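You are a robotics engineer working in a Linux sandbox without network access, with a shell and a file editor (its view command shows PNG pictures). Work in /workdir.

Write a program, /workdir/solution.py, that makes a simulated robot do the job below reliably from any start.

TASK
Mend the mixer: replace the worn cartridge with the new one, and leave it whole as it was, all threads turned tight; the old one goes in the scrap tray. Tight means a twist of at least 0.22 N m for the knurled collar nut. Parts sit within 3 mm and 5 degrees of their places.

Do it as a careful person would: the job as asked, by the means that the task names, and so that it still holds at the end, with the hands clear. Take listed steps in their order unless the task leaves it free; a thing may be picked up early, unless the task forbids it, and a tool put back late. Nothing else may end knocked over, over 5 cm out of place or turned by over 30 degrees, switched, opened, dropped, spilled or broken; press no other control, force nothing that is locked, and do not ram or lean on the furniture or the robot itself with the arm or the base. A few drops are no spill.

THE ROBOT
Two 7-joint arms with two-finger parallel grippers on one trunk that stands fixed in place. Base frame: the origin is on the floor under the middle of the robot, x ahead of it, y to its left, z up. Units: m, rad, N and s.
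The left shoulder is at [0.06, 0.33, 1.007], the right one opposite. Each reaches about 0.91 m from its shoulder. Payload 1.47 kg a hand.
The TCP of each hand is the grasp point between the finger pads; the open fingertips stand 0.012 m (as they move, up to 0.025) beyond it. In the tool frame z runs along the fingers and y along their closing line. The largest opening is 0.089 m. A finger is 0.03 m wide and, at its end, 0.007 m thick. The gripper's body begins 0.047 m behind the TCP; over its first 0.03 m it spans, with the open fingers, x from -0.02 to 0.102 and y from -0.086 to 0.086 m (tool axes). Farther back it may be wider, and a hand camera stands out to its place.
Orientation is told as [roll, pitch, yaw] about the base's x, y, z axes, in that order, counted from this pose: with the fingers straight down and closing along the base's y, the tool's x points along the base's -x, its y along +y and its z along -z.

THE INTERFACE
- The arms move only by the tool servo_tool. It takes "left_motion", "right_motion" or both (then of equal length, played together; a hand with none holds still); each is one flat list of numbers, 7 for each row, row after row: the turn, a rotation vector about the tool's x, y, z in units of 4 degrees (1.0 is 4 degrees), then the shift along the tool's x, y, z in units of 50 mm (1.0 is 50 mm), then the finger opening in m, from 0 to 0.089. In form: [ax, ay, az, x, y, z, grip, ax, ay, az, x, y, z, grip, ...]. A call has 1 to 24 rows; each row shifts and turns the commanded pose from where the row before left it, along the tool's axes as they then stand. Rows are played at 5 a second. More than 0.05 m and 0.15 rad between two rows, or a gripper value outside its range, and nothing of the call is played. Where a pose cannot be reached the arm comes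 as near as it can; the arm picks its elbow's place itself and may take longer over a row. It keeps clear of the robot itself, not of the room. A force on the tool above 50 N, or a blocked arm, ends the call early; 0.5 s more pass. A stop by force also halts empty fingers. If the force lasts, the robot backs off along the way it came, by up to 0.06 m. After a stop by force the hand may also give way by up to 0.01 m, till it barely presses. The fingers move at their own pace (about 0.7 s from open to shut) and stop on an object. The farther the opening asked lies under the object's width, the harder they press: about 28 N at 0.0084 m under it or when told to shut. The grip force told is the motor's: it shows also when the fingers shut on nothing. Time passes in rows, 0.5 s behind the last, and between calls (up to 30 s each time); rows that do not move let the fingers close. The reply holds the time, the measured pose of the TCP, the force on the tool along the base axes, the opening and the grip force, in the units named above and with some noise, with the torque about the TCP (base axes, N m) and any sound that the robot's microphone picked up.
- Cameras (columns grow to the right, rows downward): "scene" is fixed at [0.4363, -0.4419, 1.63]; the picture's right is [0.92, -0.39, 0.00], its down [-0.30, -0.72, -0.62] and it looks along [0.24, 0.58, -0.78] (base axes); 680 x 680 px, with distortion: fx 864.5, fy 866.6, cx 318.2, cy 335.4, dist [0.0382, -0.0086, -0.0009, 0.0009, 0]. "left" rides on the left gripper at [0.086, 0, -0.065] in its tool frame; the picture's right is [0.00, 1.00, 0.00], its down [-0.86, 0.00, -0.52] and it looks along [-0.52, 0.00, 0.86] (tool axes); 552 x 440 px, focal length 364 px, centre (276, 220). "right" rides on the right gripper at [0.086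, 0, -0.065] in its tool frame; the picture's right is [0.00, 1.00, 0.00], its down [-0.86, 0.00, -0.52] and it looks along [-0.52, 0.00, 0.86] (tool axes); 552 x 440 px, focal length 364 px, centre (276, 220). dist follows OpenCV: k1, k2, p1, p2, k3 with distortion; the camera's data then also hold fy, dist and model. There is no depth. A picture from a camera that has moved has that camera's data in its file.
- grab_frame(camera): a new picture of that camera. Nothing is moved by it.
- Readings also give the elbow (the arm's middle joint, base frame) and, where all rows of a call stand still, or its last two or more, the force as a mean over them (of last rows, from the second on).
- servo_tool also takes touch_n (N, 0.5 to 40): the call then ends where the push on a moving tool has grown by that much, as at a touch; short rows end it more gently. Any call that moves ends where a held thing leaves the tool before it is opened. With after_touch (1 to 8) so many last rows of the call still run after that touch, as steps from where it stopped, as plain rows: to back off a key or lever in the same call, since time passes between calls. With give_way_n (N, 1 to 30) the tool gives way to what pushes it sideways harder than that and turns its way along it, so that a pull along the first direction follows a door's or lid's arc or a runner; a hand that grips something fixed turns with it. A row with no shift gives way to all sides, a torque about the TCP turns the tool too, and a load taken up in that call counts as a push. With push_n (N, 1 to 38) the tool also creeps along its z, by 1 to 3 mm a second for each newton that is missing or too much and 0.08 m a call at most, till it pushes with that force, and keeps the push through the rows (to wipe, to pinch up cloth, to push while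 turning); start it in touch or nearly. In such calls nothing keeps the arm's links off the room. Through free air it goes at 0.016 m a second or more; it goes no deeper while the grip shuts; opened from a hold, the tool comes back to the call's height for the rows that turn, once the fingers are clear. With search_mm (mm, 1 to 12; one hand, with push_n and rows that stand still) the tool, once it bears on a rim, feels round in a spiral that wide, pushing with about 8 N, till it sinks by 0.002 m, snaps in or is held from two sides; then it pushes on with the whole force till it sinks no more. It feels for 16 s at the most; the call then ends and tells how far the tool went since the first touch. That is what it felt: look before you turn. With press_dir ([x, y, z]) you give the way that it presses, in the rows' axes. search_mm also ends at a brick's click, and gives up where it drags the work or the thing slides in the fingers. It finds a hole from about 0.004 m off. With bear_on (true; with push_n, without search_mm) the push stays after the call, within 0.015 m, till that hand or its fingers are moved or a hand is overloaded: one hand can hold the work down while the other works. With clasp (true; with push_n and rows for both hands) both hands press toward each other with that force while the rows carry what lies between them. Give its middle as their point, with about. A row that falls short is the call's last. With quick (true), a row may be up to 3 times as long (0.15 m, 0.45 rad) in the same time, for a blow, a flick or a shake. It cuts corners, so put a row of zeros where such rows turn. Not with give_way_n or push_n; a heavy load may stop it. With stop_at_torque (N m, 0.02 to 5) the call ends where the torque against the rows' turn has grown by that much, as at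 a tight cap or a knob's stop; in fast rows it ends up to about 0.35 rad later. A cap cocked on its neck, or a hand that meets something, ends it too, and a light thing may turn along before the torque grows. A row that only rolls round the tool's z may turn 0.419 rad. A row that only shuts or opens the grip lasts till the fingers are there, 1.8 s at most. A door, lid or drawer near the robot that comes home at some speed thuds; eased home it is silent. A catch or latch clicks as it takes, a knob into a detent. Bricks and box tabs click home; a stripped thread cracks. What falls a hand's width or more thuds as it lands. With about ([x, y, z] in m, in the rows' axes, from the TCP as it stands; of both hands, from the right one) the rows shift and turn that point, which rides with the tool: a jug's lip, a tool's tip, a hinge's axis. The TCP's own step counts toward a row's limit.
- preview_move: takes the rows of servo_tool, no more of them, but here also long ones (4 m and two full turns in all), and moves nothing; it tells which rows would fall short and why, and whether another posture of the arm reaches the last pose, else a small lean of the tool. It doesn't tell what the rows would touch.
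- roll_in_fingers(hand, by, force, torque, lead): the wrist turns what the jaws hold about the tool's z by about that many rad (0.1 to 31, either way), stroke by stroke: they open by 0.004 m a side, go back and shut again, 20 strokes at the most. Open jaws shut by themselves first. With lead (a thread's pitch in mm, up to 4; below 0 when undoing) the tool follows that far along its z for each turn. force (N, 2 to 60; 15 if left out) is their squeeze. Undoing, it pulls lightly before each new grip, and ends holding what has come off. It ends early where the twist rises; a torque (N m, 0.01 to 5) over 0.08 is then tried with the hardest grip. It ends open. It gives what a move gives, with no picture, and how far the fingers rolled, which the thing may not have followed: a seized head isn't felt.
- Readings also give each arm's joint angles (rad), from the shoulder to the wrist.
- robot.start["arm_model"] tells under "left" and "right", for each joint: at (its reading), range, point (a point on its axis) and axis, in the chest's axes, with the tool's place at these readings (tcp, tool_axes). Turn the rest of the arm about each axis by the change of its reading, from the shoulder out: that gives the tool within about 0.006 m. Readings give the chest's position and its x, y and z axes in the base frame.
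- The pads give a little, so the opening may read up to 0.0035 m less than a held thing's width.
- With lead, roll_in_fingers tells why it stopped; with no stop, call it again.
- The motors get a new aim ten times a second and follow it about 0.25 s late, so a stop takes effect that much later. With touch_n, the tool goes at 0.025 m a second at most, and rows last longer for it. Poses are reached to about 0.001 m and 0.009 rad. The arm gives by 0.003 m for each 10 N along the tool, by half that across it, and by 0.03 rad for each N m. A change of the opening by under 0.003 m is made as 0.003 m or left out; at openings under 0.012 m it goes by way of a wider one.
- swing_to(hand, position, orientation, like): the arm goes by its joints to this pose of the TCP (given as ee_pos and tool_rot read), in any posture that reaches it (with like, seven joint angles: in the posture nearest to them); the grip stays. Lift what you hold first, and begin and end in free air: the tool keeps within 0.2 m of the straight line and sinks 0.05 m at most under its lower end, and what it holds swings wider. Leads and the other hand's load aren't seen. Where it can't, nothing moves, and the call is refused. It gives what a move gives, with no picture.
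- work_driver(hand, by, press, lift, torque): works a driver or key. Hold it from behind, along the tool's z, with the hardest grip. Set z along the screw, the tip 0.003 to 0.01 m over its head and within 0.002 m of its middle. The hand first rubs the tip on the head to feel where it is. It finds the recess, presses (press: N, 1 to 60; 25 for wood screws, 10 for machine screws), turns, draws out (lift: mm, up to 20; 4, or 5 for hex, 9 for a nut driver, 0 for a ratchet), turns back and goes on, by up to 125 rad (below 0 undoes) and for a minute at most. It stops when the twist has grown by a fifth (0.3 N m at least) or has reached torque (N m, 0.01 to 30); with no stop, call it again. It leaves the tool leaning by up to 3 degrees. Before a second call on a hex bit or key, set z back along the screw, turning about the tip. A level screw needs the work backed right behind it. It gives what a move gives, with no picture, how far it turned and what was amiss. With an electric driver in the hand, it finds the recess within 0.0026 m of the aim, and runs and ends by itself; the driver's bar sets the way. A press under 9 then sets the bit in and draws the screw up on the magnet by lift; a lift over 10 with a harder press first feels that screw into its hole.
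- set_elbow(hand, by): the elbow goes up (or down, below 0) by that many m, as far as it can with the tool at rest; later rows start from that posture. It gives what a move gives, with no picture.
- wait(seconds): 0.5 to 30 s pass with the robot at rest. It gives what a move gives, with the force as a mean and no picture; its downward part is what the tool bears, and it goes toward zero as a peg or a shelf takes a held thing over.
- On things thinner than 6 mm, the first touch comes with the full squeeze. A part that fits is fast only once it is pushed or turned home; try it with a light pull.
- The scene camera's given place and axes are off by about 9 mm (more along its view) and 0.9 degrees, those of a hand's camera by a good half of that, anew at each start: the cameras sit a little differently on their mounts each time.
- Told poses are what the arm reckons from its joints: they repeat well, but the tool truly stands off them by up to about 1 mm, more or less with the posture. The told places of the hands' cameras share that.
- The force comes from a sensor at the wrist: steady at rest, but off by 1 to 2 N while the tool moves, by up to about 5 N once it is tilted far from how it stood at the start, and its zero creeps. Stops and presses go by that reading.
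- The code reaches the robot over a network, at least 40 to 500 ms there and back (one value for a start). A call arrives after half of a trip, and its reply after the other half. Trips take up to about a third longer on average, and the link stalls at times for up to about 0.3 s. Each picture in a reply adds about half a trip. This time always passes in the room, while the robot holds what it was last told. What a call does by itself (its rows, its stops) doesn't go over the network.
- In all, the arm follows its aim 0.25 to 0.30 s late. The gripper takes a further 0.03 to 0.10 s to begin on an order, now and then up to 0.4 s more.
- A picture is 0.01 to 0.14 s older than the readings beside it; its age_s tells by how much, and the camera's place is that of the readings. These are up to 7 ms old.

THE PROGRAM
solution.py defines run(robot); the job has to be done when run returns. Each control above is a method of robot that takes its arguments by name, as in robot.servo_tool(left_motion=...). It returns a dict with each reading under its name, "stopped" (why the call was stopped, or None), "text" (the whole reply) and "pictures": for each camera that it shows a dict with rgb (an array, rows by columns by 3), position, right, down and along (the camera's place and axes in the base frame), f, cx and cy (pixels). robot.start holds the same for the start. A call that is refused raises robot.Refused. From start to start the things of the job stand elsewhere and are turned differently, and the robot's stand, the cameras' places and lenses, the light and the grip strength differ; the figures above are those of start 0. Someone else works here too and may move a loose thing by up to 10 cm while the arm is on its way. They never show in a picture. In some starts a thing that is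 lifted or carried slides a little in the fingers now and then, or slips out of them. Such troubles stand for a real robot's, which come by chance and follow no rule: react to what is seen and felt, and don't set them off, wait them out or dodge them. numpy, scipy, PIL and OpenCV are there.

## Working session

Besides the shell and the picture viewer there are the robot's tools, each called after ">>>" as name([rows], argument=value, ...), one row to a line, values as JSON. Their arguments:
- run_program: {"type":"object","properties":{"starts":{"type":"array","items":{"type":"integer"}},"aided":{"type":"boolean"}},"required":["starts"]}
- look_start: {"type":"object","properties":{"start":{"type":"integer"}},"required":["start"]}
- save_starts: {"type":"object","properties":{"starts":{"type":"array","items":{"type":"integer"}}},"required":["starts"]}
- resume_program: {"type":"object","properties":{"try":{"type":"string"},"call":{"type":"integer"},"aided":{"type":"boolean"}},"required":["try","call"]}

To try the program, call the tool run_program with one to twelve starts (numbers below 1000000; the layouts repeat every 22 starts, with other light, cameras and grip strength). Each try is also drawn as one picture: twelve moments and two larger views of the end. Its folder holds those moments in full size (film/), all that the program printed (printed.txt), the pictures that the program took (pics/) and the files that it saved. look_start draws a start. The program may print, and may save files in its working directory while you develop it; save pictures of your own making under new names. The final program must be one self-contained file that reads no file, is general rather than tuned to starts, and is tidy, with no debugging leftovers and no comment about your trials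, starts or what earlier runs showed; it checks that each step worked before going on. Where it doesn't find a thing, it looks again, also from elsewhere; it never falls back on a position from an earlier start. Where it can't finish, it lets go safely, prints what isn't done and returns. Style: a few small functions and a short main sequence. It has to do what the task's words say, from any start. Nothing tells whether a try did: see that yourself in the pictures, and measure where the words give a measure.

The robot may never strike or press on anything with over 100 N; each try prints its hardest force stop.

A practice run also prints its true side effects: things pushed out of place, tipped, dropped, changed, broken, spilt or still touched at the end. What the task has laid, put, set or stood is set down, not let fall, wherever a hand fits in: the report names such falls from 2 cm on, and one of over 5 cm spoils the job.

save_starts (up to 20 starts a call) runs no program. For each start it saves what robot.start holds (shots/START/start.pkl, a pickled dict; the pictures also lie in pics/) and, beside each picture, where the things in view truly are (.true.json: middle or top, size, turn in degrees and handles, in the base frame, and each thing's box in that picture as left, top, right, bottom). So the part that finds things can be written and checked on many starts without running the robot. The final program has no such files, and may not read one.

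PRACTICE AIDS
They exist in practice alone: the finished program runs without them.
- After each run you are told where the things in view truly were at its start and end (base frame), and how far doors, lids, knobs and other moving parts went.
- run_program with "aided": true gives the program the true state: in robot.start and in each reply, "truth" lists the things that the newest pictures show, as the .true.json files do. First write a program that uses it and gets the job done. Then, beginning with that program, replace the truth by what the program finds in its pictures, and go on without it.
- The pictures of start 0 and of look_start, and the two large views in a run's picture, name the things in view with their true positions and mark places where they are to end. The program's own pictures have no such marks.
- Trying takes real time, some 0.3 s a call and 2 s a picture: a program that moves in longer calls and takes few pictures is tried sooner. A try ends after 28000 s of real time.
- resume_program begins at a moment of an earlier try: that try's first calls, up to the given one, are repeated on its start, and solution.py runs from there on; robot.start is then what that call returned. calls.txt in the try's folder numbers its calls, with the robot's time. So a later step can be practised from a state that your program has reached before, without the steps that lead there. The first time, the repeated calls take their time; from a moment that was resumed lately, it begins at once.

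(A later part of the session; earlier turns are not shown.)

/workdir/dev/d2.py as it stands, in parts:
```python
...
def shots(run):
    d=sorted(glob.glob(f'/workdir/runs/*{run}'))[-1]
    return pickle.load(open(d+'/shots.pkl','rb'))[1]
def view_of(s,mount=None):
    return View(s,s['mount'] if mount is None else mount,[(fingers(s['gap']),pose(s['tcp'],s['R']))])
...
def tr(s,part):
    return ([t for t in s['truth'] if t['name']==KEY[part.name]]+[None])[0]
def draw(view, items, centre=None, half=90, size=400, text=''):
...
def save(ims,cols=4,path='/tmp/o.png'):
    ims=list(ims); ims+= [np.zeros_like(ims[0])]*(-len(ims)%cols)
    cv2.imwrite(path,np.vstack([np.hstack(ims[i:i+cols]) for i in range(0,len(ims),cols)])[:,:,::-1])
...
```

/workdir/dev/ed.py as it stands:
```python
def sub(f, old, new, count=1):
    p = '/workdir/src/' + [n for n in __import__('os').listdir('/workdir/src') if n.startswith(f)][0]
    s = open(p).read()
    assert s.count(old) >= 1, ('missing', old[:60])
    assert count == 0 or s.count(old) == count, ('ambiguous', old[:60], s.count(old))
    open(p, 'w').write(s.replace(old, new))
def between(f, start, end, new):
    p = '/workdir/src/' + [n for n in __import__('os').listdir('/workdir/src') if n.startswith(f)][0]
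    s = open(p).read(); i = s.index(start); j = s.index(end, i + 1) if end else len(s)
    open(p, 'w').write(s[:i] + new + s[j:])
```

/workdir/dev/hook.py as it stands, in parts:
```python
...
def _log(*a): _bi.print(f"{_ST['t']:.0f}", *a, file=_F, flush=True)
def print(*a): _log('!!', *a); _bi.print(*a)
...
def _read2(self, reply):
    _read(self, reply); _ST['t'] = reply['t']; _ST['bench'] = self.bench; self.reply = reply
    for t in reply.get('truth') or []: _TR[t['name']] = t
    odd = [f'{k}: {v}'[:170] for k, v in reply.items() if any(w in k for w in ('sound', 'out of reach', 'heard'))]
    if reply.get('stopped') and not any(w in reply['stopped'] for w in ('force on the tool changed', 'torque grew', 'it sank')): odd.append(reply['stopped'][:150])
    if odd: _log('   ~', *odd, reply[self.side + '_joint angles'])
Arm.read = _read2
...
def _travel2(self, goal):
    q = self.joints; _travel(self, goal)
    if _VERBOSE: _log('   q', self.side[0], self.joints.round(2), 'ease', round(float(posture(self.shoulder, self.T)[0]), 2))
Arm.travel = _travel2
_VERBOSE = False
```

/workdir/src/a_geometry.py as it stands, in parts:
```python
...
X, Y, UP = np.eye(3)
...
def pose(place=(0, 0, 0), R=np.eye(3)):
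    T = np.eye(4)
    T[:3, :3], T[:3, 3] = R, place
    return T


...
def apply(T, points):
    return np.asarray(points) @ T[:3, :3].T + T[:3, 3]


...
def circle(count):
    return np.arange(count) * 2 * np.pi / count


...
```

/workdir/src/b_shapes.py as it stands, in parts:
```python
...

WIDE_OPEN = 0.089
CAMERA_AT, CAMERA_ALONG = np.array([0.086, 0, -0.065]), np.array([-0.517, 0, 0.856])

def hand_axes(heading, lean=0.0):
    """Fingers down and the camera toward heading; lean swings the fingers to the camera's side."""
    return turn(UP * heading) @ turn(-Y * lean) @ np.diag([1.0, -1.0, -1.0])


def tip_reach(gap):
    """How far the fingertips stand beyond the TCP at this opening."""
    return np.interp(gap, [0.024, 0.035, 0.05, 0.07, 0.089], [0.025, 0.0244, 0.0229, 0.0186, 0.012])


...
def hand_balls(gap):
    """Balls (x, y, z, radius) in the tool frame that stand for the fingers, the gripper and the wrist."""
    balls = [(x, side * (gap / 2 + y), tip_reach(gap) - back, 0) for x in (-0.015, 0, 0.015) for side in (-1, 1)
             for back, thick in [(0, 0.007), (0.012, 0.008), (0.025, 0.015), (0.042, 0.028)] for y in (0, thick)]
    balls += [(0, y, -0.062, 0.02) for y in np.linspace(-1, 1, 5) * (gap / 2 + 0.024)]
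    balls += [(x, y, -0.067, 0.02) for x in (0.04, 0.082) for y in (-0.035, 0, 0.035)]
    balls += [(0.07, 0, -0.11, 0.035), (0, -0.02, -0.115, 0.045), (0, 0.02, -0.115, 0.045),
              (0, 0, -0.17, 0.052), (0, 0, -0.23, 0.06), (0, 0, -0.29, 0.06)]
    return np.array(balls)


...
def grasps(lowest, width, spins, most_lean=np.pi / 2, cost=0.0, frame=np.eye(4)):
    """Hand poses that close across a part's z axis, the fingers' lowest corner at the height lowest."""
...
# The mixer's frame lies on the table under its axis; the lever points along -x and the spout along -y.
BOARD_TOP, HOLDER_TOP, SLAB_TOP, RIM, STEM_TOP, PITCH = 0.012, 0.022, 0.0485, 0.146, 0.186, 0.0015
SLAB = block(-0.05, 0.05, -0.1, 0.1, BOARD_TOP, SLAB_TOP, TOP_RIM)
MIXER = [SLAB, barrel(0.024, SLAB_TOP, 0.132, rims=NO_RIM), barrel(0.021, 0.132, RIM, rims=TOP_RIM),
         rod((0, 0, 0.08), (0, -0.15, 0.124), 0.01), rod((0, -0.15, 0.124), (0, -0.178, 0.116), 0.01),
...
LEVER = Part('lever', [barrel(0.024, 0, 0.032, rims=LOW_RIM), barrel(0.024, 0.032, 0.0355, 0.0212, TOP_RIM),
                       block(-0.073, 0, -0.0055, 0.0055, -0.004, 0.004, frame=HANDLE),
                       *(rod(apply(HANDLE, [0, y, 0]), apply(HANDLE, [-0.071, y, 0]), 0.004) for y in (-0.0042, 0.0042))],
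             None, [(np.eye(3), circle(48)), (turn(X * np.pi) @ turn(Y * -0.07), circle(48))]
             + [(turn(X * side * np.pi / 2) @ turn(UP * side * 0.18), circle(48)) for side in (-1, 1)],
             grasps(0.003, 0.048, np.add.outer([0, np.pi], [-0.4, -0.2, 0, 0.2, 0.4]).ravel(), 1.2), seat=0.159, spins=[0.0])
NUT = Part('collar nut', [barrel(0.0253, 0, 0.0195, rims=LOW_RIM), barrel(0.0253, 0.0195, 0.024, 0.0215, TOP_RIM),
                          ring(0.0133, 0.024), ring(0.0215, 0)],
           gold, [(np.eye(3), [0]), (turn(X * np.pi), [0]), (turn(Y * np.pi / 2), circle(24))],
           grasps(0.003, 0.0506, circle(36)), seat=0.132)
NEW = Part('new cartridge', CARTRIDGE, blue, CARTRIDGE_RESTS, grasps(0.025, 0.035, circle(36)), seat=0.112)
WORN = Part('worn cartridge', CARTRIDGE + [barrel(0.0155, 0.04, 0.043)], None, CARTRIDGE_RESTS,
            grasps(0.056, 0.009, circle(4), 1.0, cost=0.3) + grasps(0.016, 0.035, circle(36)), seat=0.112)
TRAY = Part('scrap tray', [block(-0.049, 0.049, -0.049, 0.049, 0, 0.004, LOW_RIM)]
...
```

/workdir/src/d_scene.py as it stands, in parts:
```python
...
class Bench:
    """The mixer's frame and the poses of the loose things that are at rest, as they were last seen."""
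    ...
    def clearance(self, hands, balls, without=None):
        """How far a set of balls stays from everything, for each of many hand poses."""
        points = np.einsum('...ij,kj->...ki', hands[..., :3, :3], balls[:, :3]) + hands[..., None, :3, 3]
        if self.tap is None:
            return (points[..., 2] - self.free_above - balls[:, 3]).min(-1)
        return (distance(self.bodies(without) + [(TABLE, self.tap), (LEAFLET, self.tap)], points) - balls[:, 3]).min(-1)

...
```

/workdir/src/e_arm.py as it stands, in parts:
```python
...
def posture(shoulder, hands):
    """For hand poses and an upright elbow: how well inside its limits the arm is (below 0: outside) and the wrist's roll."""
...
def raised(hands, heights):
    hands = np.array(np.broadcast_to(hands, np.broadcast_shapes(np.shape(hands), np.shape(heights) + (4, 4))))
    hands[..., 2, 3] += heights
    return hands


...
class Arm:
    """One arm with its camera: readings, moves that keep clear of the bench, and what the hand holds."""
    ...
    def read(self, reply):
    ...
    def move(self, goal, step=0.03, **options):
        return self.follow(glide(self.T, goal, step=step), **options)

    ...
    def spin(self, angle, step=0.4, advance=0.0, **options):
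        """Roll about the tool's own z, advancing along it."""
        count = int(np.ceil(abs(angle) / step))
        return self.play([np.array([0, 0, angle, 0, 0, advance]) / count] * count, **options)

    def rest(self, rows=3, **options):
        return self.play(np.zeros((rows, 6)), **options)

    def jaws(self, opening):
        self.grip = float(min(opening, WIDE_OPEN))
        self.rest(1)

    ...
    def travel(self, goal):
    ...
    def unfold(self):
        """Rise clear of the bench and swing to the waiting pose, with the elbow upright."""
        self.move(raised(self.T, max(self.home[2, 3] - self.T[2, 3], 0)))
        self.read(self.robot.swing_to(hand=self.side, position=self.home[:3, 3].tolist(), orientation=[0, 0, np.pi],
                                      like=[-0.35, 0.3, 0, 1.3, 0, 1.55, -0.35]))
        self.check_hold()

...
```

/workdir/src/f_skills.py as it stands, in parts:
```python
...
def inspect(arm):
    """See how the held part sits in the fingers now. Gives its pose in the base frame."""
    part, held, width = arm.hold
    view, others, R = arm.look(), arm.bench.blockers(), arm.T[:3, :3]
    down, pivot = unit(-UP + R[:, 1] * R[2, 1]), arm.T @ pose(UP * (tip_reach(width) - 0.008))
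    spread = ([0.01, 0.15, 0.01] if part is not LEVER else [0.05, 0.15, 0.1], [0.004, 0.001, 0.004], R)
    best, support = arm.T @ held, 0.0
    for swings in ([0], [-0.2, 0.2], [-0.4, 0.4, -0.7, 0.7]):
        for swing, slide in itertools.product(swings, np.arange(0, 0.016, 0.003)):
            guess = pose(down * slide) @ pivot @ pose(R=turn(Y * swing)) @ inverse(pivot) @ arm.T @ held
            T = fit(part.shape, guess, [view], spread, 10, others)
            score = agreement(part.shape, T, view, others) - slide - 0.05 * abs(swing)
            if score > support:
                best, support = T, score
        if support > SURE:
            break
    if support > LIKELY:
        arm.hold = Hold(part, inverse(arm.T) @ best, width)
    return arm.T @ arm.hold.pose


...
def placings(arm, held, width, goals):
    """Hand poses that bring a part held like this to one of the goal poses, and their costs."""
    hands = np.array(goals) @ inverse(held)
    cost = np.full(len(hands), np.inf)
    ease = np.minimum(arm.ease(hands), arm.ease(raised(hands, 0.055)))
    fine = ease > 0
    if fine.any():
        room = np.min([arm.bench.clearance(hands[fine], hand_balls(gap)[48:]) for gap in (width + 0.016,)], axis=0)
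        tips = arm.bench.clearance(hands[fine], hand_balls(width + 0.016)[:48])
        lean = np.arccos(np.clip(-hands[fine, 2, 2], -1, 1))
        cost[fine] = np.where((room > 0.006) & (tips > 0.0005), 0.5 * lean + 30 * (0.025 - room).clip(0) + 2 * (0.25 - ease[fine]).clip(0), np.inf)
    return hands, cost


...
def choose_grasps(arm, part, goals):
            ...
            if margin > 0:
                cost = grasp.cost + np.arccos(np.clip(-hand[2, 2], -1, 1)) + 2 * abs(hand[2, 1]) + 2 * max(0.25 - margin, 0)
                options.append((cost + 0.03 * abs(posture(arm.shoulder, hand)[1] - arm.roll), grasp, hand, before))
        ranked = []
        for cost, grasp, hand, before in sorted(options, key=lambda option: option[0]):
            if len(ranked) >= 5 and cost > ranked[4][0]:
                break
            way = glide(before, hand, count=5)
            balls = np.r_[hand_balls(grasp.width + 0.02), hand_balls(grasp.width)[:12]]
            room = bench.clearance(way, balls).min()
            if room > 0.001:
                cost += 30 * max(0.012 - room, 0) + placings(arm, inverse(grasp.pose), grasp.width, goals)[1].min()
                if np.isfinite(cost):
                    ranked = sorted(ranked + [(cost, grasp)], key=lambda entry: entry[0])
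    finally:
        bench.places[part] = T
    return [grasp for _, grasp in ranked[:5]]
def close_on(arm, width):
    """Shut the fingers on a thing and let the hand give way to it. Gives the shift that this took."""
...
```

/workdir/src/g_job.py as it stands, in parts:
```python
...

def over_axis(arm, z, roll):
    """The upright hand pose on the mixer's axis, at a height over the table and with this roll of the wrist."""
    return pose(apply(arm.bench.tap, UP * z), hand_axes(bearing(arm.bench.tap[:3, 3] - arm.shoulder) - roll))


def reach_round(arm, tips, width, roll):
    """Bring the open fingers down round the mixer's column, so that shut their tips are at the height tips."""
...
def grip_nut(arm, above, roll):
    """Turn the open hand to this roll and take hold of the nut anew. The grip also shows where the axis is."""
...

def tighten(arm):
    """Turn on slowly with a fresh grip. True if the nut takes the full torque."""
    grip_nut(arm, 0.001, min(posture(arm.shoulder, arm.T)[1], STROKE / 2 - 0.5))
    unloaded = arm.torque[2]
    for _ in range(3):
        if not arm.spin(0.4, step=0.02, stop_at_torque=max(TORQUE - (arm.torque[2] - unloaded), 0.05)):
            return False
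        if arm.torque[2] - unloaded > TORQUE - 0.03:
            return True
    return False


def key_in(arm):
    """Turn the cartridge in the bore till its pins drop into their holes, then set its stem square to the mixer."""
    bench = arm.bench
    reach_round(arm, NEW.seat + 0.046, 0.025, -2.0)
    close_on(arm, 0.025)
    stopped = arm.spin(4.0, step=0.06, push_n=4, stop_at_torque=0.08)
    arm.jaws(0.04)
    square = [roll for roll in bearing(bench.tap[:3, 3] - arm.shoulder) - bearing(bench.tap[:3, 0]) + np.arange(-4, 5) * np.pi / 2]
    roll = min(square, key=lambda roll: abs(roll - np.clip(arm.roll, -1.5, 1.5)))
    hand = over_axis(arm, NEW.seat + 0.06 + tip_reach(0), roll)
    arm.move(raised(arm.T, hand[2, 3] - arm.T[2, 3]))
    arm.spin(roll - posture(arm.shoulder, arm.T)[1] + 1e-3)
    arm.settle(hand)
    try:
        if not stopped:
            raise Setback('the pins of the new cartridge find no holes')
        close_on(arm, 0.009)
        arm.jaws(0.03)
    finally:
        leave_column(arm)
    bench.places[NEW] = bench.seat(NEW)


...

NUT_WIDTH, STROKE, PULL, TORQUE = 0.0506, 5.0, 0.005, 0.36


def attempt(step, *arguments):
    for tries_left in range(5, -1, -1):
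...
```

```bash
cd /workdir; dev/lg 022_start45 150 | awk '$1>555 && $1<770' | cut -d' ' -f1,2,6-; awk '$2>690 && $2<750' runs/022_start45/calls.txt | cut -c1-200; grep -n "stop_at_torque" dev/e*.py | cut -c1-220 | head
```

```text
557 release[38] 0.9436] lean12 roll-2.10/-2.19 g0.0668 
573 grip_nut[38] F[ 0.01 -0.11 0.09] [[0.68, 0.07, 0.891], 160.0, 0] 
584 grip_nut[38] F[ 0.06 -0.01 -0.16] [[0.68, 0.07, 0.891], 160.0, 0] 
602 grip_nut[38] F[ 0.11 -0.08 0.36] [[0.68, 0.07, 0.89], -127.0, 0] 
621 grip_nut[38] F[-0.48 0.04 -0.05] [[0.68, 0.07, 0.888], -54.0, 0] 
639 grip_nut[38] F[-2.3 0.5 -0.07] [[0.68, 0.07, 0.887], 20.0, 0] 
665 grip_nut[38] F[-0.39 -0.22 -0.21] [[0.68, 0.07, 0.886], 94.0, 0] 
694 grip_nut[38] F[ 0.19 -0.29 -0.11] [[0.68, 0.07, 0.885], 168.0, 0] 
701 grip_nut[38] F[-0.05 -0.07 0. ] [[0.68, 0.07, 0.885], 166.0, 0] 
707 tighten[38] -0.03 0.01] [[0.68, 0.07, 0.885], 143.0, 0] 
714 grip_nut[38] F[-0.39 -0.23 0.06] [[0.68, 0.07, 0.885], 143.0, 0] 
723 grip_nut[38] F[-0.33 -0.43 -0.17] [[0.68, 0.07, 0.885], 135.0, 0] 
729 tighten[38] -0.05 -0.1 ] [[0.68, 0.07, 0.885], 132.0, 0] 
736 grip_nut[38] F[-0.31 -0.47 0.02] [[0.68, 0.07, 0.885], 132.0, 0] 
743 grip_nut[38] F[-0.49 -0.41 0.07] [[0.68, 0.07, 0.885], 132.0, 0] 
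747 tighten[38] -0.06 -0.03] [[0.68, 0.07, 0.885], 132.0, 0] 
754 grip_nut[38] F[-0.41 -0.25 -0.07] [[0.68, 0.07, 0.885], 132.0, 0] 
762 grip_nut[38] F[-0.36 -0.33 0.15] [[0.68, 0.07, 0.885], 132.0, 0] 
766 tighten[38] 0. -0.04] [[0.68, 0.07, 0.885], 132.0, 0] 
361 690.9 s servo_tool
362 692.0 s servo_tool
363 693.5 s servo_tool
364 694.7 s servo_tool
365 696.0 s servo_tool
366 697.5 s servo_tool
367 699.5 s servo_tool
368 701.0 s servo_tool
369 706.6 s servo_tool
370 707.9 s servo_tool
371 709.2 s servo_tool
372 710.7 s servo_tool
373 712.5 s servo_tool
374 714.0 s servo_tool
375 715.6 s servo_tool
376 716.9 s servo_tool
377 718.0 s servo_tool
378 719.4 s servo_tool
379 721.2 s servo_tool
380 722.7 s servo_tool
381 725.9 s servo_tool
382 727.3 s servo_tool
383 728.6 s servo_tool
384 729.9 s servo_tool
385 731.1 s servo_tool
386 732.6 s servo_tool
387 734.4 s servo_tool
388 735.9 s servo_tool
389 737.1 s servo_tool
390 738.4 s servo_tool
391 739.9 s servo_tool
392 741.9 s servo_tool
393 743.3 s servo_tool
394 744.6 s servo_tool
395 745.9 s servo_tool
396 747.2 s servo_tool
397 748.5 s servo_tool
398 749.6 s servo_tool
dev/e10.py:129:        r=L.roll(5.0,step=0.25,push_n=4,stop_at_torque=0.25); log(L,'screw','nut')
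dev/e10.py:134:    L.roll(0.3,step=0.02,stop_at_torque=0.33); log(L,'tight2','nut'); L.jaws(0,3); log(L,'still','nut')
dev/e12.py:15:                L.roll(0.5,step=0.06,push_n=4,stop_at_torque=0.08); log(L,'  turn','new')
dev/e14.py:15:        r=L.roll(5.0,step=0.25,push_n=4,stop_at_torque=0.25); log(L,'screw','nut')
dev/e14.py:20:    L.roll(0.3,step=0.02,stop_at_torque=0.33); log(L,'tight2','nut'); L.jaws(0,3); log(L,'still','nut'); log(L,'c','new')
```

```bash
cd /workdir; for r in runs/01[2-6]*; do grep -E "screw|tight|still" $r/log.txt | grep -v unscrew | sed 's/  */ /g' | cut -c1-260 | sed -n '1p;4,12p' | sed "s|^|${r:5:3} |"; done | head -30; sed -n 124,136p dev/e10.py
```

```text
012 screw t304 p[0.6799 0.1192 0.9502] h-162 g0.0000 F[-0.5 -0.7 4.7] T[ 0.05 0.04 -0.02] | [0.644, 0.269, 0.764] y66.0 t0 rel[-11.9 154.6 185.4] -132
012 still t320 p[0.6797 0.1199 0.9501] h-162 g0.0000 F[0. 0.2 4.9] T[0.06 0.03 0.02] | [0.644, 0.269, 0.764] y66.0 t0 rel[-11.5 152.8 186.1] -132
012 screw t335 p[0.6799 0.1208 0.9502] h-162 g0.0000 F[ 0.6 -0.4 3.5] T[ 0.06 0.01 -0.01] | [0.644, 0.269, 0.764] y66.0 t0 rel[ -9.7 150.8 187.3] -132
012 still t336 p[0.6799 0.1208 0.9502] h-162 g0.0000 F[ 0.5 -0.1 3.6] T[ 0.02 -0.02 -0.01] | [0.644, 0.269, 0.764] y66.0 t0 rel[ -9.7 150.8 187.3] -132
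012 screw t349 p[0.6802 0.1201 0.9503] h-162 g0.0000 F[ 0.3 -0.2 5.1] T[ 0.06 0.01 -0.01] | [0.644, 0.269, 0.764] y66.0 t0 rel[-11.6 152.8 186.3] -132
012 still t351 p[0.6803 0.1201 0.9503] h-162 g0.0000 F[-0.1 0. 5.4] T[ 0.07 -0.04 0. ] | [0.644, 0.269, 0.764] y66.0 t0 rel[-11.5 152.8 186.3] -132
012 screw t365 p[0.6794 0.1198 0.9503] h-163 g0.0000 F[ 0.2 -0.3 4.7] T[ 0.05 -0.01 0.02] | [0.644, 0.269, 0.764] y66.0 t0 rel[-11.4 153. 186.3] -131
012 still t366 p[0.6794 0.1198 0.9503] h-163 g0.0000 F[ 0.4 -0.4 4.5] T[ 0.08 -0.04 -0.02] | [0.644, 0.269, 0.764] y66.0 t0 rel[-11.4 153. 186.3] -131
012 screw t381 p[0.6793 0.12 0.9501] h-162 g0.0000 F[ 0.4 -0.4 3.9] T[ 0.05 -0.04 0.02] | [0.644, 0.269, 0.764] y66.0 t0 rel[-11.1 152.7 186.1] -132
012 still t382 p[0.6793 0.12 0.9501] h-162 g0.0000 F[ 0.4 -0.2 3.9] T[ 0.07 -0.01 -0.02] | [0.644, 0.269, 0.764] y66.0 t0 rel[-11.1 152.7 186.1] -132
012 screw t352 p[0.3711 0.4011 0.8627] h76 g0.0508 F[ 0. -0.7 -0.8] T[0.1 0.01 0. ] | [0.372, 0.4, 0.85] y73.0 t1 rel[-0.9 1.1 12.7] -3
012 still t369 p[0.3729 0.4017 0.8325] h77 g0.0000 F[ 0.3 -0.1 -0.3] T[0.01 0.03 0.01] | [0.376, 0.4, 0.014] y67.0 t0 rel[ -1. -4. 818.5] -10
012 screw t383 p[0.3751 0.4025 0.8019] h77 g0.0000 F[ 0.4 -0.5 -0.6] T[0.07 0.05 0.01] | [0.376, 0.4, 0.014] y67.0 t0 rel[ 4.9 -9.6 787.8] -10
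012 still t385 p[0.3751 0.4022 0.802 ] h77 g0.0000 F[ 0.2 -0.1 -0.3] T[ 0.02 -0.01 0.01] | [0.376, 0.4, 0.014] y67.0 t0 rel[ 3.6 -9.7 787.9] -10
012 screw t399 p[0.3751 0.4024 0.7709] h77 g0.0000 F[ 0.2 0.4 -0.6] T[-0.05 0.03 0. ] | [0.376, 0.4, 0.014] y67.0 t0 rel[ 5.4 -5.4 756.9] -10
012 still t401 p[0.3752 0.4022 0.7704] h77 g0.0000 F[ 0.1 -0. -0.5] T[0. 0.04 0.01] | [0.376, 0.4, 0.014] y67.0 t0 rel[ 5.6 -6.3 756.4] -10
012 screw t415 p[0.3763 0.4021 0.7417] h77 g0.0000 F[ 0.3 0.2 -0.3] T[-0.01 0.05 0.01] | [0.376, 0.4, 0.014] y67.0 t0 rel[ 4.4 -8.6 727.6] -10
012 still t417 p[0.3761 0.402 0.7415] h77 g0.0000 F[ 0.1 -0. -0.5] T[0.03 0.01 0.01] | [0.376, 0.4, 0.014] y67.0 t0 rel[ 4.6 -7.7 727.4] -10
012 screw t431 p[0.3771 0.4034 0.7113] h77 g0.0000 F[ 0.2 -0.1 -0.6] T[0.02 0.03 0. ] | [0.376, 0.4, 0.014] y67.0 t0 rel[ -0.8 -3.8 697.3] -10
012 still t432 p[0.377 0.4033 0.7113] h77 g0.0000 F[ 0.2 -0. -0.4] T[0. 0.06 0. ] | [0.376, 0.4, 0.014] y67.0 t0 rel[ -0.6 -3.7 697.3] -10
016 screw t355 p[0.6807 0.1205 0.9552] h-162 g0.0000 F[ 0.1 -0.3 5.2] T[ 0.04 -0.02 -0.01] | [0.68, 0.118, 0.896] y113.0 t3 rel[ 1.6 -1.9 59.2] -85
016 screw t394 p[0.6805 0.1193 0.9551] h-162 g0.0000 F[ 0.3 -0.8 3. ] T[ 0.03 -0.03 0.01] | [0.68, 0.118, 0.896] y113.0 t3 rel[ 0.7 -1.2 59.1] -85
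016 screw t408 p[0.6803 0.1198 0.9553] h-162 g0.0000 F[-0.7 -0.9 3.9] T[0.01 0. 0.01] | [0.68, 0.118, 0.896] y113.0 t3 rel[ 0.7 -1.2 59.3] -85
016 screw t421 p[0.6809 0.1196 0.9552] h-163 g0.0000 F[ 0.5 -1.3 5.5] T[ 0. -0.05 0.01] | [0.68, 0.118, 0.896] y113.0 t3 rel[ 1.5 -0.7 59.2] -84
016 screw t435 p[0.6802 0.1195 0.9553] h-162 g0.0000 F[-0.6 -1.2 4.7] T[ 0.02 -0.08 0.01] | [0.68, 0.118, 0.896] y113.0 t3 rel[ 0.5 -1.5 59.3] -85
016 screw t449 p[0.6798 0.1189 0.9552] h-162 g0.0000 F[-0.8 -1. 3.1] T[ 0.06 -0.05 0.01] | [0.68, 0.118, 0.896] y113.0 t3 rel[ 0.1 -1. 59.2] -85
016 screw t461 p[0.6801 0.1183 0.9552] h-163 g0.0000 F[ 0.2 -1.3 3.7] T[0.1 0.02 0. ] | [0.68, 0.118, 0.896] y113.0 t3 rel[ 0.5 -0.2 59.2] -84
016 tight t471 p[0.6809 0.12 0.9554] h125 g0.0000 F[-0.2 -0.1 1.4] T[ 0.1 -0.09 0. ] | [0.68, 0.118, 0.896] y113.0 t3 rel[-0.7 -2.2 59.4] -12
016 tight2 t478 p[0.6805 0.1196 0.9554] h108 g0.0000 F[-0.3 -0.6 0.6] T[ 0.1 -0.06 0. ] | [0.68, 0.118, 0.896] y113.0 t3 rel[-1.3 -1.1 59.4] 5
016 still t479 p[0.6805 0.1196 0.9553] h108 g0.0000 F[-0.3 -0.7 0.4] T[ 0.17 -0.07 0. ] | [0.68, 0.118, 0.896] y113.0 t3 rel[-1.3 -1.1 59.3] 5
    L.move(g+[0,0,0.08],R); snap(L,'over_nut2','nut'); L.jaws(0.075); L.move(g,R,step=0.02); L.settle(g,R); L.jaws(0); snap(L,'held_nut','nut')
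    L.move(at(L.pos,0.965)); log(L,'carry','nut')
    R=hand_axes(a0+2.5); L.move(at(ax,0.965),R); L.settle(at(ax,0.965),R); snap(L,'held_nut','nut')
    L.shift([0,0,-0.07],step=0.004,touch_n=3); L.jaws(0,3); snap(L,'nut_on','nut')
    for k in range(9):
        r=L.roll(5.0,step=0.25,push_n=4,stop_at_torque=0.25); log(L,'screw','nut')
        if r['stopped']: break
        L.jaws(0,3); log(L,'still','nut'); z=L.pos[2]
        L.jaws(0.065); L.roll(-5.0); L.settle(at(ax,z),R); L.jaws(0)
    L.jaws(0,3); log(L,'tight','nut'); L.jaws(0.065); log(L,'open','nut'); L.jaws(0,4); log(L,'regrip','nut')
    L.roll(0.3,step=0.02,stop_at_torque=0.33); log(L,'tight2','nut'); L.jaws(0,3); log(L,'still','nut')
    L.jaws(OPEN); L.move(at(ax,0.97)); 
    # levergrep: runs/013_start23/log.txt: No such file or directory
```

```bash
cd /workdir; for r in runs/0{0*,1[0-6]*}; do [ -f $r/log.txt ] && sed 's/  */ /g; s/\[ /[/g' $r/log.txt | grep -E "T\[[^]]* 0\.(1[5-9]|[2-9])[0-9]* ?\]" | cut -c1-230 | sed -E 's/p\[[^]]*\] //; s/rel.*\] //' | head -6 | sed "s|^|${r:5:3} |"; done | head -20; sed 's/  */ /g; s/\[ /[/g' runs/015*/log.txt | grep -E "screw|tight" | sed -E 's/p\[[^]]*\] //; s/rel.*\] //' | cut -c1-200 | head -12
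```

```text
012 held_lever t535 h50 g0.0220 F[-22.2 7.5 12. ] T[0.38 0.59 0.5 ] | [0.66, 0.531, 0.762] y-62.0 t0 -112
```

```bash
cd /workdir; grep -lE "y-(99|101|104)" runs/*/*.txt | head; grep -hE "y-(96|99|101|104)|-(96|99|101|104)\.0" runs/00*/*.txt runs/010*/*.txt runs/01[2-6]*/*.txt | sed 's/  */ /g' | cut -c1-260 | head -12; grep -n "tight\|0.33\|torque" dev/e[4-9].py | cut -c1-200 | head
```

```text
runs/012_start23/log.txt
cw hd -1.093 [0.6807 0.0696 0.897 ] Tz [0.17 0.19 0.16 0.03 0.09] Txy sd [0.07 0.06] F [-0.2 -0.1 0.1] [0. 0.1 0. ] 0.05 [([0.68, 0.07, 0.884], -96.0), ([0.68, 0.027, 0.819], -90.0)]
cw hd -1.144 [0.6806 0.0696 0.897 ] Tz [0.35 0.26 0.18 0.18 0.17] Txy sd [0.06 0.04] F [-0.2 -0.1 0. ] [0.1 0.1 0. ] 0.05 [([0.68, 0.07, 0.884], -99.0), ([0.68, 0.027, 0.819], -90.0)]
cw hd -1.191 [0.6806 0.0696 0.897 ] Tz [0.39 0.35 0.28 0.24 0.16] Txy sd [0.09 0.04] F [-0.1 0.1 -0.2] [0.1 0.1 0. ] 0.05 [([0.68, 0.07, 0.884], -101.0), ([0.68, 0.027, 0.819], -90.0)]
cw hd -1.234 [0.6806 0.0696 0.897 ] Tz [0.56 0.47 0.38 0.3 0.27] Txy sd [0.07 0.01] F [-0.2 -0.1 0.2] [0.1 0.1 0.1] 0.05 [([0.68, 0.07, 0.884], -104.0), ([0.68, 0.027, 0.819], -90.0)]
ccw hd -1.355 [0.6803 0.0697 0.8969] Tz [-0.22 -0.14 -0.18] Txy sd [0.03 0.04] F [ 0.2 -0.2 -0.3] [0.1 0. 0.1] 0.0508 [([0.68, 0.07, 0.884], -104.0), ([0.68, 0.026, 0.819], -90.0)]
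ccw hd -1.301 [0.6803 0.0698 0.8969] Tz [-0.12 -0.14 -0.07] Txy sd [0.03 0.04] F [0.2 0.1 0. ] [0. 0. 0.] 0.0504 [([0.68, 0.07, 0.884], -104.0), ([0.68, 0.026, 0.819], -90.0)]
up hd -1.299 [0.6804 0.0698 0.8969] Tz [-0.05 -0.04] Txy sd [0.04 0.02] F [ 0.2 -0. -3.9] [0.2 0.1 0.3] 0.0504 [([0.68, 0.07, 0.884], -104.0), ([0.68, 0.026, 0.819], -90.0)]
up hd -1.299 [0.6804 0.0698 0.8969] Tz [-0.02 0. ] Txy sd [0.02 0. ] F [-0.2 -0. -7. ] [0.1 0. 0.2] 0.0504 [([0.68, 0.07, 0.884], -104.0), ([0.68, 0.026, 0.819], -90.0)]
up hd -1.299 [0.6804 0.0698 0.8969] Tz [-0.03 -0.02] Txy sd [0. 0.] F [-0.4 -0.1 -9.8] [0.1 0. 0.1] 0.0504 [([0.68, 0.07, 0.884], -104.0), ([0.681, 0.026, 0.819], -90.0)]
up hd -1.297 [0.6804 0.0698 0.8969] Tz [0.02 0.01] Txy sd [0. 0.02] F [ 0.1 -0.6 -11.4] [0. 0. 0.] 0.0504 [([0.68, 0.07, 0.884], -104.0), ([0.681, 0.026, 0.819], -90.0)]
up hd -1.297 [0.6804 0.0698 0.8969] Tz [0.02 0.02] Txy sd [0.01 0.01] F [ 0.7 -1. -12.7] [0. 0. 0.] 0.0504 [([0.68, 0.07, 0.884], -104.0), ([0.681, 0.026, 0.819], -90.0)]
up hd -1.297 [0.6803 0.0699 0.897 ] Tz [0.03 0.04] Txy sd [0.01 0. ] F [ 1.2 -1.2 -13.9] [0. 0. 0.] 0.0504 [([0.68, 0.07, 0.884], -104.0), ([0.68, 0.027, 0.819], -90.0)]
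dev/e7.py:16:    az=np.arctan2(ax[1]-0.33,ax[0]-0.06)
dev/e8.py:10:            L.take(robot.wait(seconds=0.5)); T.append(L.torque); F.append(L.force)
dev/e9.py:5:    az=np.arctan2(ax[1]-0.33,ax[0]-0.06)
dev/e9.py:11:    az=np.arctan2(c[1]-0.33,c[0]-0.06)
dev/e9.py:14:        if p[2]<1.0 and np.linalg.norm(c[:2]-ax[:2])<0.22: p,R=view_pose(c,0.33,az+hd,lean)
```

```bash
cd /workdir; python3 - <<'E'
exec(open('/workdir/dev/d2.py').read())
S=shots('022_start45'); ims=[]
print(S[19]['mount']*1000)
for i in (19,20,21):
    s=S[i]; v=view_of(s); t=tr(s,WORN); H=pose(s['tcp'],s['R'])
    T=H@s['hold'][1]
    ims.append(draw(v,[(WORN.shape,T)],apply(T,WORN.middle),half=130,size=400))
save(ims,3)
E
```

```text
[-7.4094 -0.1078 -4.3093  5.0299  1.397  -8.0783]
```

View /tmp/o.png

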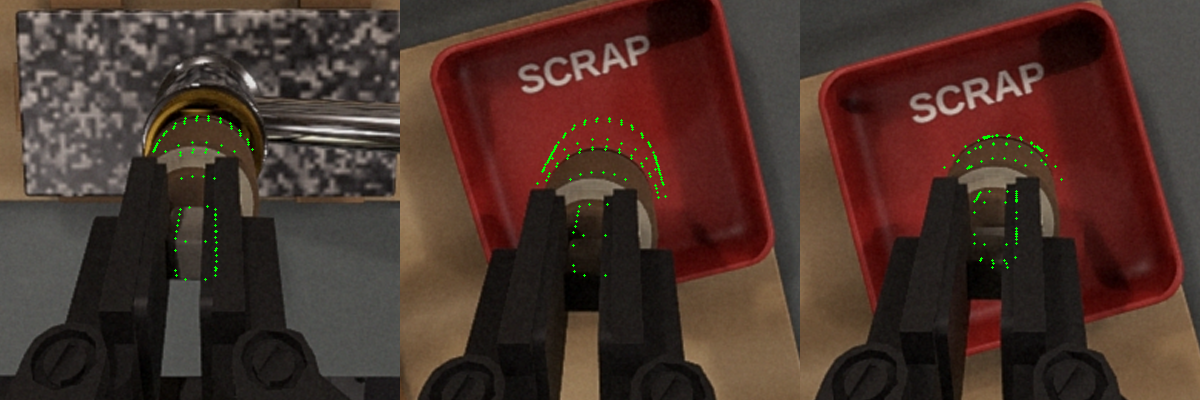

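```bash
cd /workdir; python3 - <<'E'
exec(open('/workdir/dev/ed.py').read())
sub('f',"""    part, held, width = arm.hold
    view, others, R""","""    part, held, width = arm.hold
    if width == STEM_WIDTH:  # held by its stem, a cartridge is hidden by the fingers
        return arm.T @ held
    view, others, R""")
sub('b',"BOARD_TOP, HOLDER_TOP, SLAB_TOP, RIM, STEM_TOP, PITCH = 0.012, 0.022, 0.0485, 0.146, 0.186, 0.0015\n","BOARD_TOP, HOLDER_TOP, SLAB_TOP, RIM, STEM_TOP, PITCH = 0.012, 0.022, 0.0485, 0.146, 0.186, 0.0015\nNUT_WIDTH, BODY_WIDTH, NECK_WIDTH, STEM_WIDTH = 0.0506, 0.035, 0.025, 0.009\n")
sub('b',"grasps(0.003, 0.0506, circle(36))","grasps(0.003, NUT_WIDTH, circle(36))")
sub('b',"grasps(0.025, 0.035, circle(36))","grasps(0.025, BODY_WIDTH, circle(36))")
sub('b',"grasps(0.056, 0.009, circle(4), 1.0, cost=0.3) + grasps(0.016, 0.035, circle(36))","grasps(0.056, STEM_WIDTH, circle(4), 1.0, cost=0.3) + grasps(0.016, BODY_WIDTH, circle(36))")
sub('g',"NUT_WIDTH, STROKE, PULL, TORQUE = 0.0506, 5.0, 0.005, 0.36\n\n\n","")
sub('g',"def over_axis(","STROKE, PULL = 5.0, 0.005\nFINAL_TORQUE, PROOF_TORQUE = 0.38, 0.28\n\n\ndef over_axis(")
sub('g',"NEW.seat + 0.046, 0.025, -2.0)\n    close_on(arm, 0.025)","NEW.seat + 0.046, NECK_WIDTH, -2.0)\n    close_on(arm, NECK_WIDTH)")
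sub('g',"close_on(arm, 0.009)","close_on(arm, STEM_WIDTH)")
between('g',"def tighten(","def key_in(",'''def tighten(arm):
    """Turn the nut on slowly to the final torque. True if it then holds the proof torque in a fresh grip."""
    for angle, torque in [(0.48, FINAL_TORQUE), (0.2, PROOF_TORQUE)]:
        grip_nut(arm, 0.001, min(posture(arm.shoulder, arm.T)[1], STROKE / 2 - 0.5))
        stopped = arm.spin(angle, step=0.02, stop_at_torque=torque)
    return stopped


''')
sub('f',"np.r_[hand_balls(grasp.width + 0.02), hand_balls(grasp.width)[:12]]","np.r_[hand_balls(grasp.width + 0.02), hand_balls(grasp.width)[:TIPS]]")
sub('f',"""        room = np.min([arm.bench.clearance(hands[fine], hand_balls(gap)[48:]) for gap in (width + 0.016,)], axis=0)
        tips = arm.bench.clearance(hands[fine], hand_balls(width + 0.016)[:48])
""","""        tips, room = (arm.bench.clearance(hands[fine], balls) for balls in np.split(hand_balls(width + 0.016), [TIPS]))
""")
sub('b',"WIDE_OPEN = 0.089\n","WIDE_OPEN, TIPS = 0.089, 48\n")
sub('b','''that stand for the fingers, the gripper and the wrist."""''','''for the fingers (the first TIPS), the gripper and the wrist."""''')
E
python3 - <<'E'
p='/workdir/dev/hook.py'; s=open(p).read()
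s=s.replace("""    if odd: _log""","""    if reply.get('stopped') and 'torque' in reply['stopped'] and _VERBOSE: odd.append(reply['stopped'][:150] + str(self.torque))
    if odd: _log""").replace("for k, v in reply.items() if any(w in k for w in ('sound', 'out of reach', 'heard'))]","for k, v in reply.items() if any(w in k for w in ('sound', 'out of reach', 'heard')) and v != 'row 1']")
s=s.replace("    if _VERBOSE: _log('   q'","    if _VERBOSE > 1: _log('   q'").replace("_VERBOSE = False","_VERBOSE = 1")
open(p,'w').write(s)
E
dev/build
```

```text
1443 solution.py
```

>>> run_program(starts=[44,48], aided=true)

```text
start 44: the program ran to its end; ended at 779 s after 385 calls; force stops 0; side effects: none; picture: runs/023_start44/film.png
truly, at the start (base frame, m): new cartridge middle [0.575, 0.206, 0.777], turned -23.0 degrees; knurled collar nut middle [0.68, 0.12, 0.884], turned -90.0 degrees; tap lever middle [0.644, 0.12, 0.921], turned -90.0 degrees; scrap tray inside top [0.755, -0.112, 0.756], turned -90.0 degrees
truly, at the end (base frame, m): knurled collar nut middle [0.68, 0.12, 0.885], turned 171.0 degrees; tap lever middle [0.645, 0.12, 0.922], turned -90.0 degrees

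start 48: the program ran to its end; ended at 1098 s after 642 calls; force stops 0; side effects: none; picture: runs/023_start48/film.png
truly, at the start (base frame, m): new cartridge middle [0.561, 0.371, 0.757], turned 94.0 degrees; knurled collar nut middle [0.68, 0.12, 0.884], turned -90.0 degrees; tap lever middle [0.644, 0.12, 0.921], turned -90.0 degrees; scrap tray inside top [0.755, -0.112, 0.756], turned -90.0 degrees; mixer tap middle [0.68, 0.076, 0.819], turned -90.0 degrees; tap kit board middle [0.715, 0.12, 0.751], turned -90.0 degrees
truly, at the end (base frame, m): new cartridge middle [0.679, 0.121, 0.889], turned -90.0 degrees; knurled collar nut middle [0.68, 0.121, 0.885], turned 172.0 degrees; tap lever middle [0.636, 0.478, 0.762], turned -44.0 degrees; worn cartridge middle [0.754, -0.112, 0.793], turned -119.0 degrees; mixer tap middle [0.68, 0.077, 0.819], turned -90.0 degrees; tap kit board middle [0.715, 0.12, 0.751], turned -90.0 degrees; scrap tray middle [0.755, -0.112, 0.766], turned -90.0 degrees; tap leaflet middle [0.996, 0.202, 0.873], turned -104.0 degrees
the lever does not lift off; trying again
the lever does not lift off; trying again
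the lever does not lift off; trying again
the collar nut does not sit down; trying again
the collar nut does not sit down; trying again
the collar nut does not sit down; trying again
the collar nut does not sit down; trying again
the collar nut does not sit down; trying again
the collar nut does not sit down; giving up
<run_path>.Setback: the collar nut does not sit down
```

```bash
cd /workdir; dev/lg 023_start44 170 | grep -v grip_nut | tail -n +10 | head -44; dev/lg 023_start48 150 | grep -E '!!|END' | head
```

```text
307 locate[17] scrap true [0.755, -0.112, 0.766] y-90 t0 err [-0.1 -0.4 0.8] y0 t3 sup [0.36, 0.31] 
328 take[17] r p[0.674 0.1193 0.978 ] lean33 roll0.82/0.96 g0.0088 
328 inspect[17] worn c true [0.68, 0.12, 0.889] y-90 t0 err [-1.3 -0.8 40.9] y-90 t0 in hand [-22.6 -0.2 42.8] sup 0.00 
332 inspect[17] worn c true [0.68, 0.12, 0.889] y-90 t0 err [ 75.2 -231.8 -52. ] y-120 t1 in hand [-22.6 -0.2 42.8] sup 0.01 
341 release[17] r p[ 0.7361 -0.1019 0.8644] lean34 roll1.15/1.43 g0.0252 
352 locate[19] worn c true [0.755, -0.112, 0.793] y-120 t0 err [-0.3 -0.2 -0.1] y-120 t1 sup [0.44, 0.43] 
372 locate[21] new ca true [0.575, 0.206, 0.777] y-23 t0 err [-0.7 -0.7 -1. ] y-24 t0 sup [0.54, 0.55] 
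391 take[22] l p[0.5746 0.2051 0.8076] lean0 roll-0.71/-0.70 g0.0349 
392 inspect[23] new ca true [0.575, 0.206, 0.797] y-23 t0 err [ 0.7 -0.4 -0.2] y-23 t1 in hand [ 1.3 0.1 11. ] sup 0.32 
397 inspect[24] new ca true [0.678, 0.119, 0.941] y-30 t1 err [-0.3 -0.5 0.4] y-30 t0 in hand [ 1.2 0.2 11. ] sup 0.30 
410 inspect[25] new ca true [0.68, 0.121, 0.9] y-30 t0 err [ 0.1 -0.9 -0.3] y-30 t1 in hand [ 1.6 0. 11. ] sup 0.23 
415 release[25] l p[0.6787 0.1197 0.9721] lean0 roll-0.70/-0.68 g0.0508 
433 ~ stopped in row 22 (left hand): the torque grew by the amount asked; the commanded pose is now the measured one[-0.02 -0.04 0.02] [0.295, 0.7, 0.051, 1.189, -0.03, 1
446 key_in[25] [[0.68, 0.12, 0.889], -90.0, 0] 
461 measure[27] [0.0004 0.0023] new ca true [0.68, 0.12, 0.889] y-90 t0 err [-0.5 -0.7 -1. ] y-90 t0 
475 locate[29] collar true [0.726, 0.481, 0.752] y-157 t0 err [-0.9 -0.3 -0.8] y-75 t1 sup [0.68, 0.7] 
497 take[30] l p[0.7249 0.4808 0.7819] lean1 roll0.47/0.48 g0.0504 
498 inspect[31] collar true [0.726, 0.481, 0.771] y-157 t0 err [-0.6 -0.9 -0.6] y-75 t1 in hand [ 0.8 0.6 11.4] sup 0.65 
504 inspect[32] collar true [0.681, 0.121, 0.958] y173 t1 err [-0.8 -0.5 0.4] y-105 t0 in hand [ 1.1 0.7 11.4] sup 0.51 
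512 inspect[33] collar true [0.68, 0.12, 0.891] y173 t0 err [-0.7 -0.6 -0.2] y-105 t1 in hand [ 1.1 0.3 11.3] sup 0.58 
516 release[33] l p[0.6788 0.1209 0.9379] lean1 roll0.38/0.46 g0.0668 
665 ~ stopped in row 2 (left hand): the torque grew by the amount asked; the commanded pose is now the measured one[-0.01 -0.05 -0.28] [0.545, 0.74, -0.34, 1.216, 0.239, 
676 ~ stopped in row 9 (left hand): the torque grew by the amount asked; the commanded pose is now the measured one[ 0.03 -0.01 -0.16] [0.531, 0.737, -0.318, 1.22, 0.222,
684 ~ stopped in row 3 (left hand): the torque grew by the amount asked; the commanded pose is now the measured one[ 0.02 -0.08 -0.02] [0.531, 0.737, -0.318, 1.22, 0.223,
684 tighten[33] True T[ 0.02 -0.08 -0.02] [[0.68, 0.12, 0.885], 171.0, 0] 
701 measure[35] [0.0019 0. ] collar true [0.68, 0.12, 0.885] y171 t0 err [-0.7 -0.8 -0.6] y-90 t0 
714 locate[37] lever true [0.59, 0.48, 0.762] y-44 t0 err [-0.5 -0.5 -1. ] y-45 t1 sup [0.51, 0.4] 
731 take[38] l p[0.6146 0.5042 0.7856] lean1 roll-0.41/-0.48 g0.0481 
732 inspect[39] lever true [0.59, 0.479, 0.782] y-44 t0 err [-0.2 -0.4 -1.3] y-44 t1 in hand [-35.8 0.1 5.1] sup 0.29 
738 inspect[40] lever true [0.643, 0.12, 0.968] y-91 t1 err [ 0. -0.3 -0.9] y-91 t0 in hand [-35.5 0.1 5.4] sup 0.30 
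750 inspect[41] lever true [0.644, 0.12, 0.922] y-90 t1 err [ 0.1 -0.4 -1.1] y-90 t0 in hand [-35.7 0.1 4.9] sup 0.33 
758 release[41] l p[0.6798 0.12 0.9647] lean1 roll-0.35/-0.32 g0.0636 
773 measure[43] [ 0.0007 -0.0168] lever true [0.645, 0.12, 0.922] y-90 t0 err [-0.5 0. -1.4] y-91 t0 
779 END cpu 24
96 !! the lever does not lift off; trying again
117 !! the lever does not lift off; trying again
140 !! the lever does not lift off; trying again
714 !! the collar nut does not sit down; trying again
787 !! the collar nut does not sit down; trying again
869 !! the collar nut does not sit down; trying again
945 !! the collar nut does not sit down; trying again
1020 !! the collar nut does not sit down; trying again
1098 !! the collar nut does not sit down; giving up
1098 END cpu 25
```

```bash
cd /workdir; dev/lg 023_start48 150 | sed -n 2,12p; dev/lg 023_start48 150 | grep -m2 "measure.*collar"; dev/lg 023_start44 150 | awk '$1>630 && $1<690' | grep grip_nut | cut -d' ' -f1,9-
cat > dev/x3.py <<'E'

def _t(n): t = _TR[n]; return f"{t['centre']} y{t['yaw']} t{t['tilt']}"
def _run(robot):
    bench = Bench(free_above=robot.start['chest position'][2])
    L = Arm(robot, 'left', bench); L.unfold(); attempt(survey, L)
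    reach_round(L, NUT.seat + 0.003, NUT_WIDTH, 0.0) if False else None
    h = pose(apply(bench.tap, UP * (LEVER.seat + 0.003 + tip_reach(0.048))), hand_axes(0))
    L.travel(raised(h, 0.08)); L.jaws(0.068); L.move(h, step=0.01); close_on(L, 0.048)
    def ramp(dz, n, lim):
        out = []
        for k in range(n):
            L.move(raised(cmd[0], dz)) ; cmd[0] = raised(cmd[0], dz); L.rest(3); out.append(f"{(L.T[2,3]-h[2,3])*1000:.1f}:{L.force[2]:.0f}:{_TR['tap lever']['centre'][2]}")
            if abs(L.force[2]) > lim: break
        _log(' '.join(out))
    cmd = [L.T]
    ramp(0.001, 9, 19); ramp(0.004, 3, 19); ramp(-0.004, 3, 30); ramp(-0.001, 22, 33); _log(_t('tap lever'))
    ramp(0.001, 24, 19)
E
dev/build dev/x3.py
```

```text
96 release[8] l p[0.68 0.119 0.977] lean1 roll2.26/2.41 g0.0640 
96 !! the lever does not lift off; trying again
117 release[8] l p[0.6796 0.1201 0.976 ] lean0 roll2.27/2.42 g0.0640 
117 !! the lever does not lift off; trying again
140 release[8] l p[0.6794 0.1199 0.9773] lean1 roll2.27/2.41 g0.0640 
140 !! the lever does not lift off; trying again
154 ~ heard: pop [0.035, 0.754, 0.487, 1.15, -0.34, 1.321, -2.262]
157 take[8] l p[0.6793 0.1199 0.9573] lean1 roll2.27/2.42 g0.0477 
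158 inspect[9] lever true [0.644, 0.12, 0.955] y-90 t0 err [ 1.1 1. -2.1] y-91 t1 in hand [31.3 13.8 4.8] sup 0.36 
163 inspect[10] lever true [0.634, 0.478, 0.805] y-44 t1 err [-0.5 2.4 -2.4] y-45 t1 in hand [30.8 14.7 5.2] sup 0.35 
171 release[10] l p[0.6599 0.5035 0.816 ] lean0 roll2.12/2.23 g0.0640 
714 measure[36] [0.0021 0. ] collar true [0.68, 0.12, 0.885] y172 t0 err [-0.6 0.7 0. ] y-90 t1 
787 measure[40] [ 0.0021 -0. ] collar true [0.68, 0.12, 0.885] y172 t0 err [-0.6 0.9 -0. ] y-90 t0 
636 [[0.68, 0.12, 0.886], 106.0, 0] 
663 [[0.68, 0.12, 0.885], -180.0, 0] 
672 [[0.68, 0.12, 0.885], 178.0, 0] 
683 [[0.68, 0.12, 0.885], 171.0, 0] 
1460 solution.py
```

>>> run_program(starts=[48], aided=true)

```text
start 48: the program ran to its end; ended at 177 s after 112 calls; force stops 0; side effects: tap collar is still touched; tap lever is still touched; picture: runs/024_start48/film.png
truly, at the start (base frame, m): new cartridge middle [0.561, 0.371, 0.757], turned 94.0 degrees; knurled collar nut middle [0.68, 0.12, 0.884], turned -90.0 degrees; tap lever middle [0.644, 0.12, 0.921], turned -90.0 degrees; scrap tray inside top [0.755, -0.112, 0.756], turned -90.0 degrees; mixer tap middle [0.68, 0.076, 0.819], turned -90.0 degrees; tap kit board middle [0.715, 0.12, 0.751], turned -90.0 degrees
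truly, at the end (base frame, m): new cartridge middle [0.561, 0.371, 0.757], turned 94.0 degrees; knurled collar nut middle [0.68, 0.12, 0.884], turned -90.0 degrees; tap lever middle [0.644, 0.12, 0.921], turned -90.0 degrees; scrap tray inside top [0.755, -0.112, 0.756], turned -90.0 degrees; mixer tap middle [0.68, 0.076, 0.819], turned -90.0 degrees; tap kit board middle [0.715, 0.12, 0.751], turned -90.0 degrees; scrap tray middle [0.755, -0.112, 0.766], turned -90.0 degrees; tap leaflet middle [0.996, 0.202, 0.873], turned -104.0 degrees
```

```bash
cd /workdir; dev/lg 024_start48 600 | tail -n +2
```

```text
87 ~ heard: pop [0.293, 0.696, 0.054, 1.164, -0.04, 1.285, 0.346]
106 0.5:-3:0.921 3.2:-1:0.924 3.2:-1:0.924 4.5:-1:0.925 5.5:-1:0.926 6.2:-1:0.927 7.9:-1:0.928 8.3:-1:0.929 9.5:-1:0.93
113 13.4:-1:0.934 17.4:-1:0.938 21.9:-1:0.942
120 17.4:-1:0.938 13.8:-1:0.934 9.4:-1:0.93
161 ~ heard: snap [0.293, 0.702, 0.054, 1.192, -0.042, 1.25, 0.347]
174 9.1:-1:0.929 6.9:-1:0.927 6.5:-1:0.927 5.5:-1:0.926 4.8:-1:0.925 3.4:-1:0.924 2.7:-1:0.923 1.4:-0:0.922 1.3:2:0.922 1.3:5:0.922 1.3:7:0.922 1.3:12:0.922 -1.0:15:0.922 -4.4:14:0.922 -4.5:15:0.922 -4.7:17:0.922 -9.0:15:0.921 -9.0:15:0.921 -9.0:15:0.921 -9.2:16:0.921 -9.2:19:0.921 -9.3:24:0.921
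174 [0.644, 0.12, 0.921] y-90.0 t0
177 -9.3:27:0.921
177 END cpu 11
```

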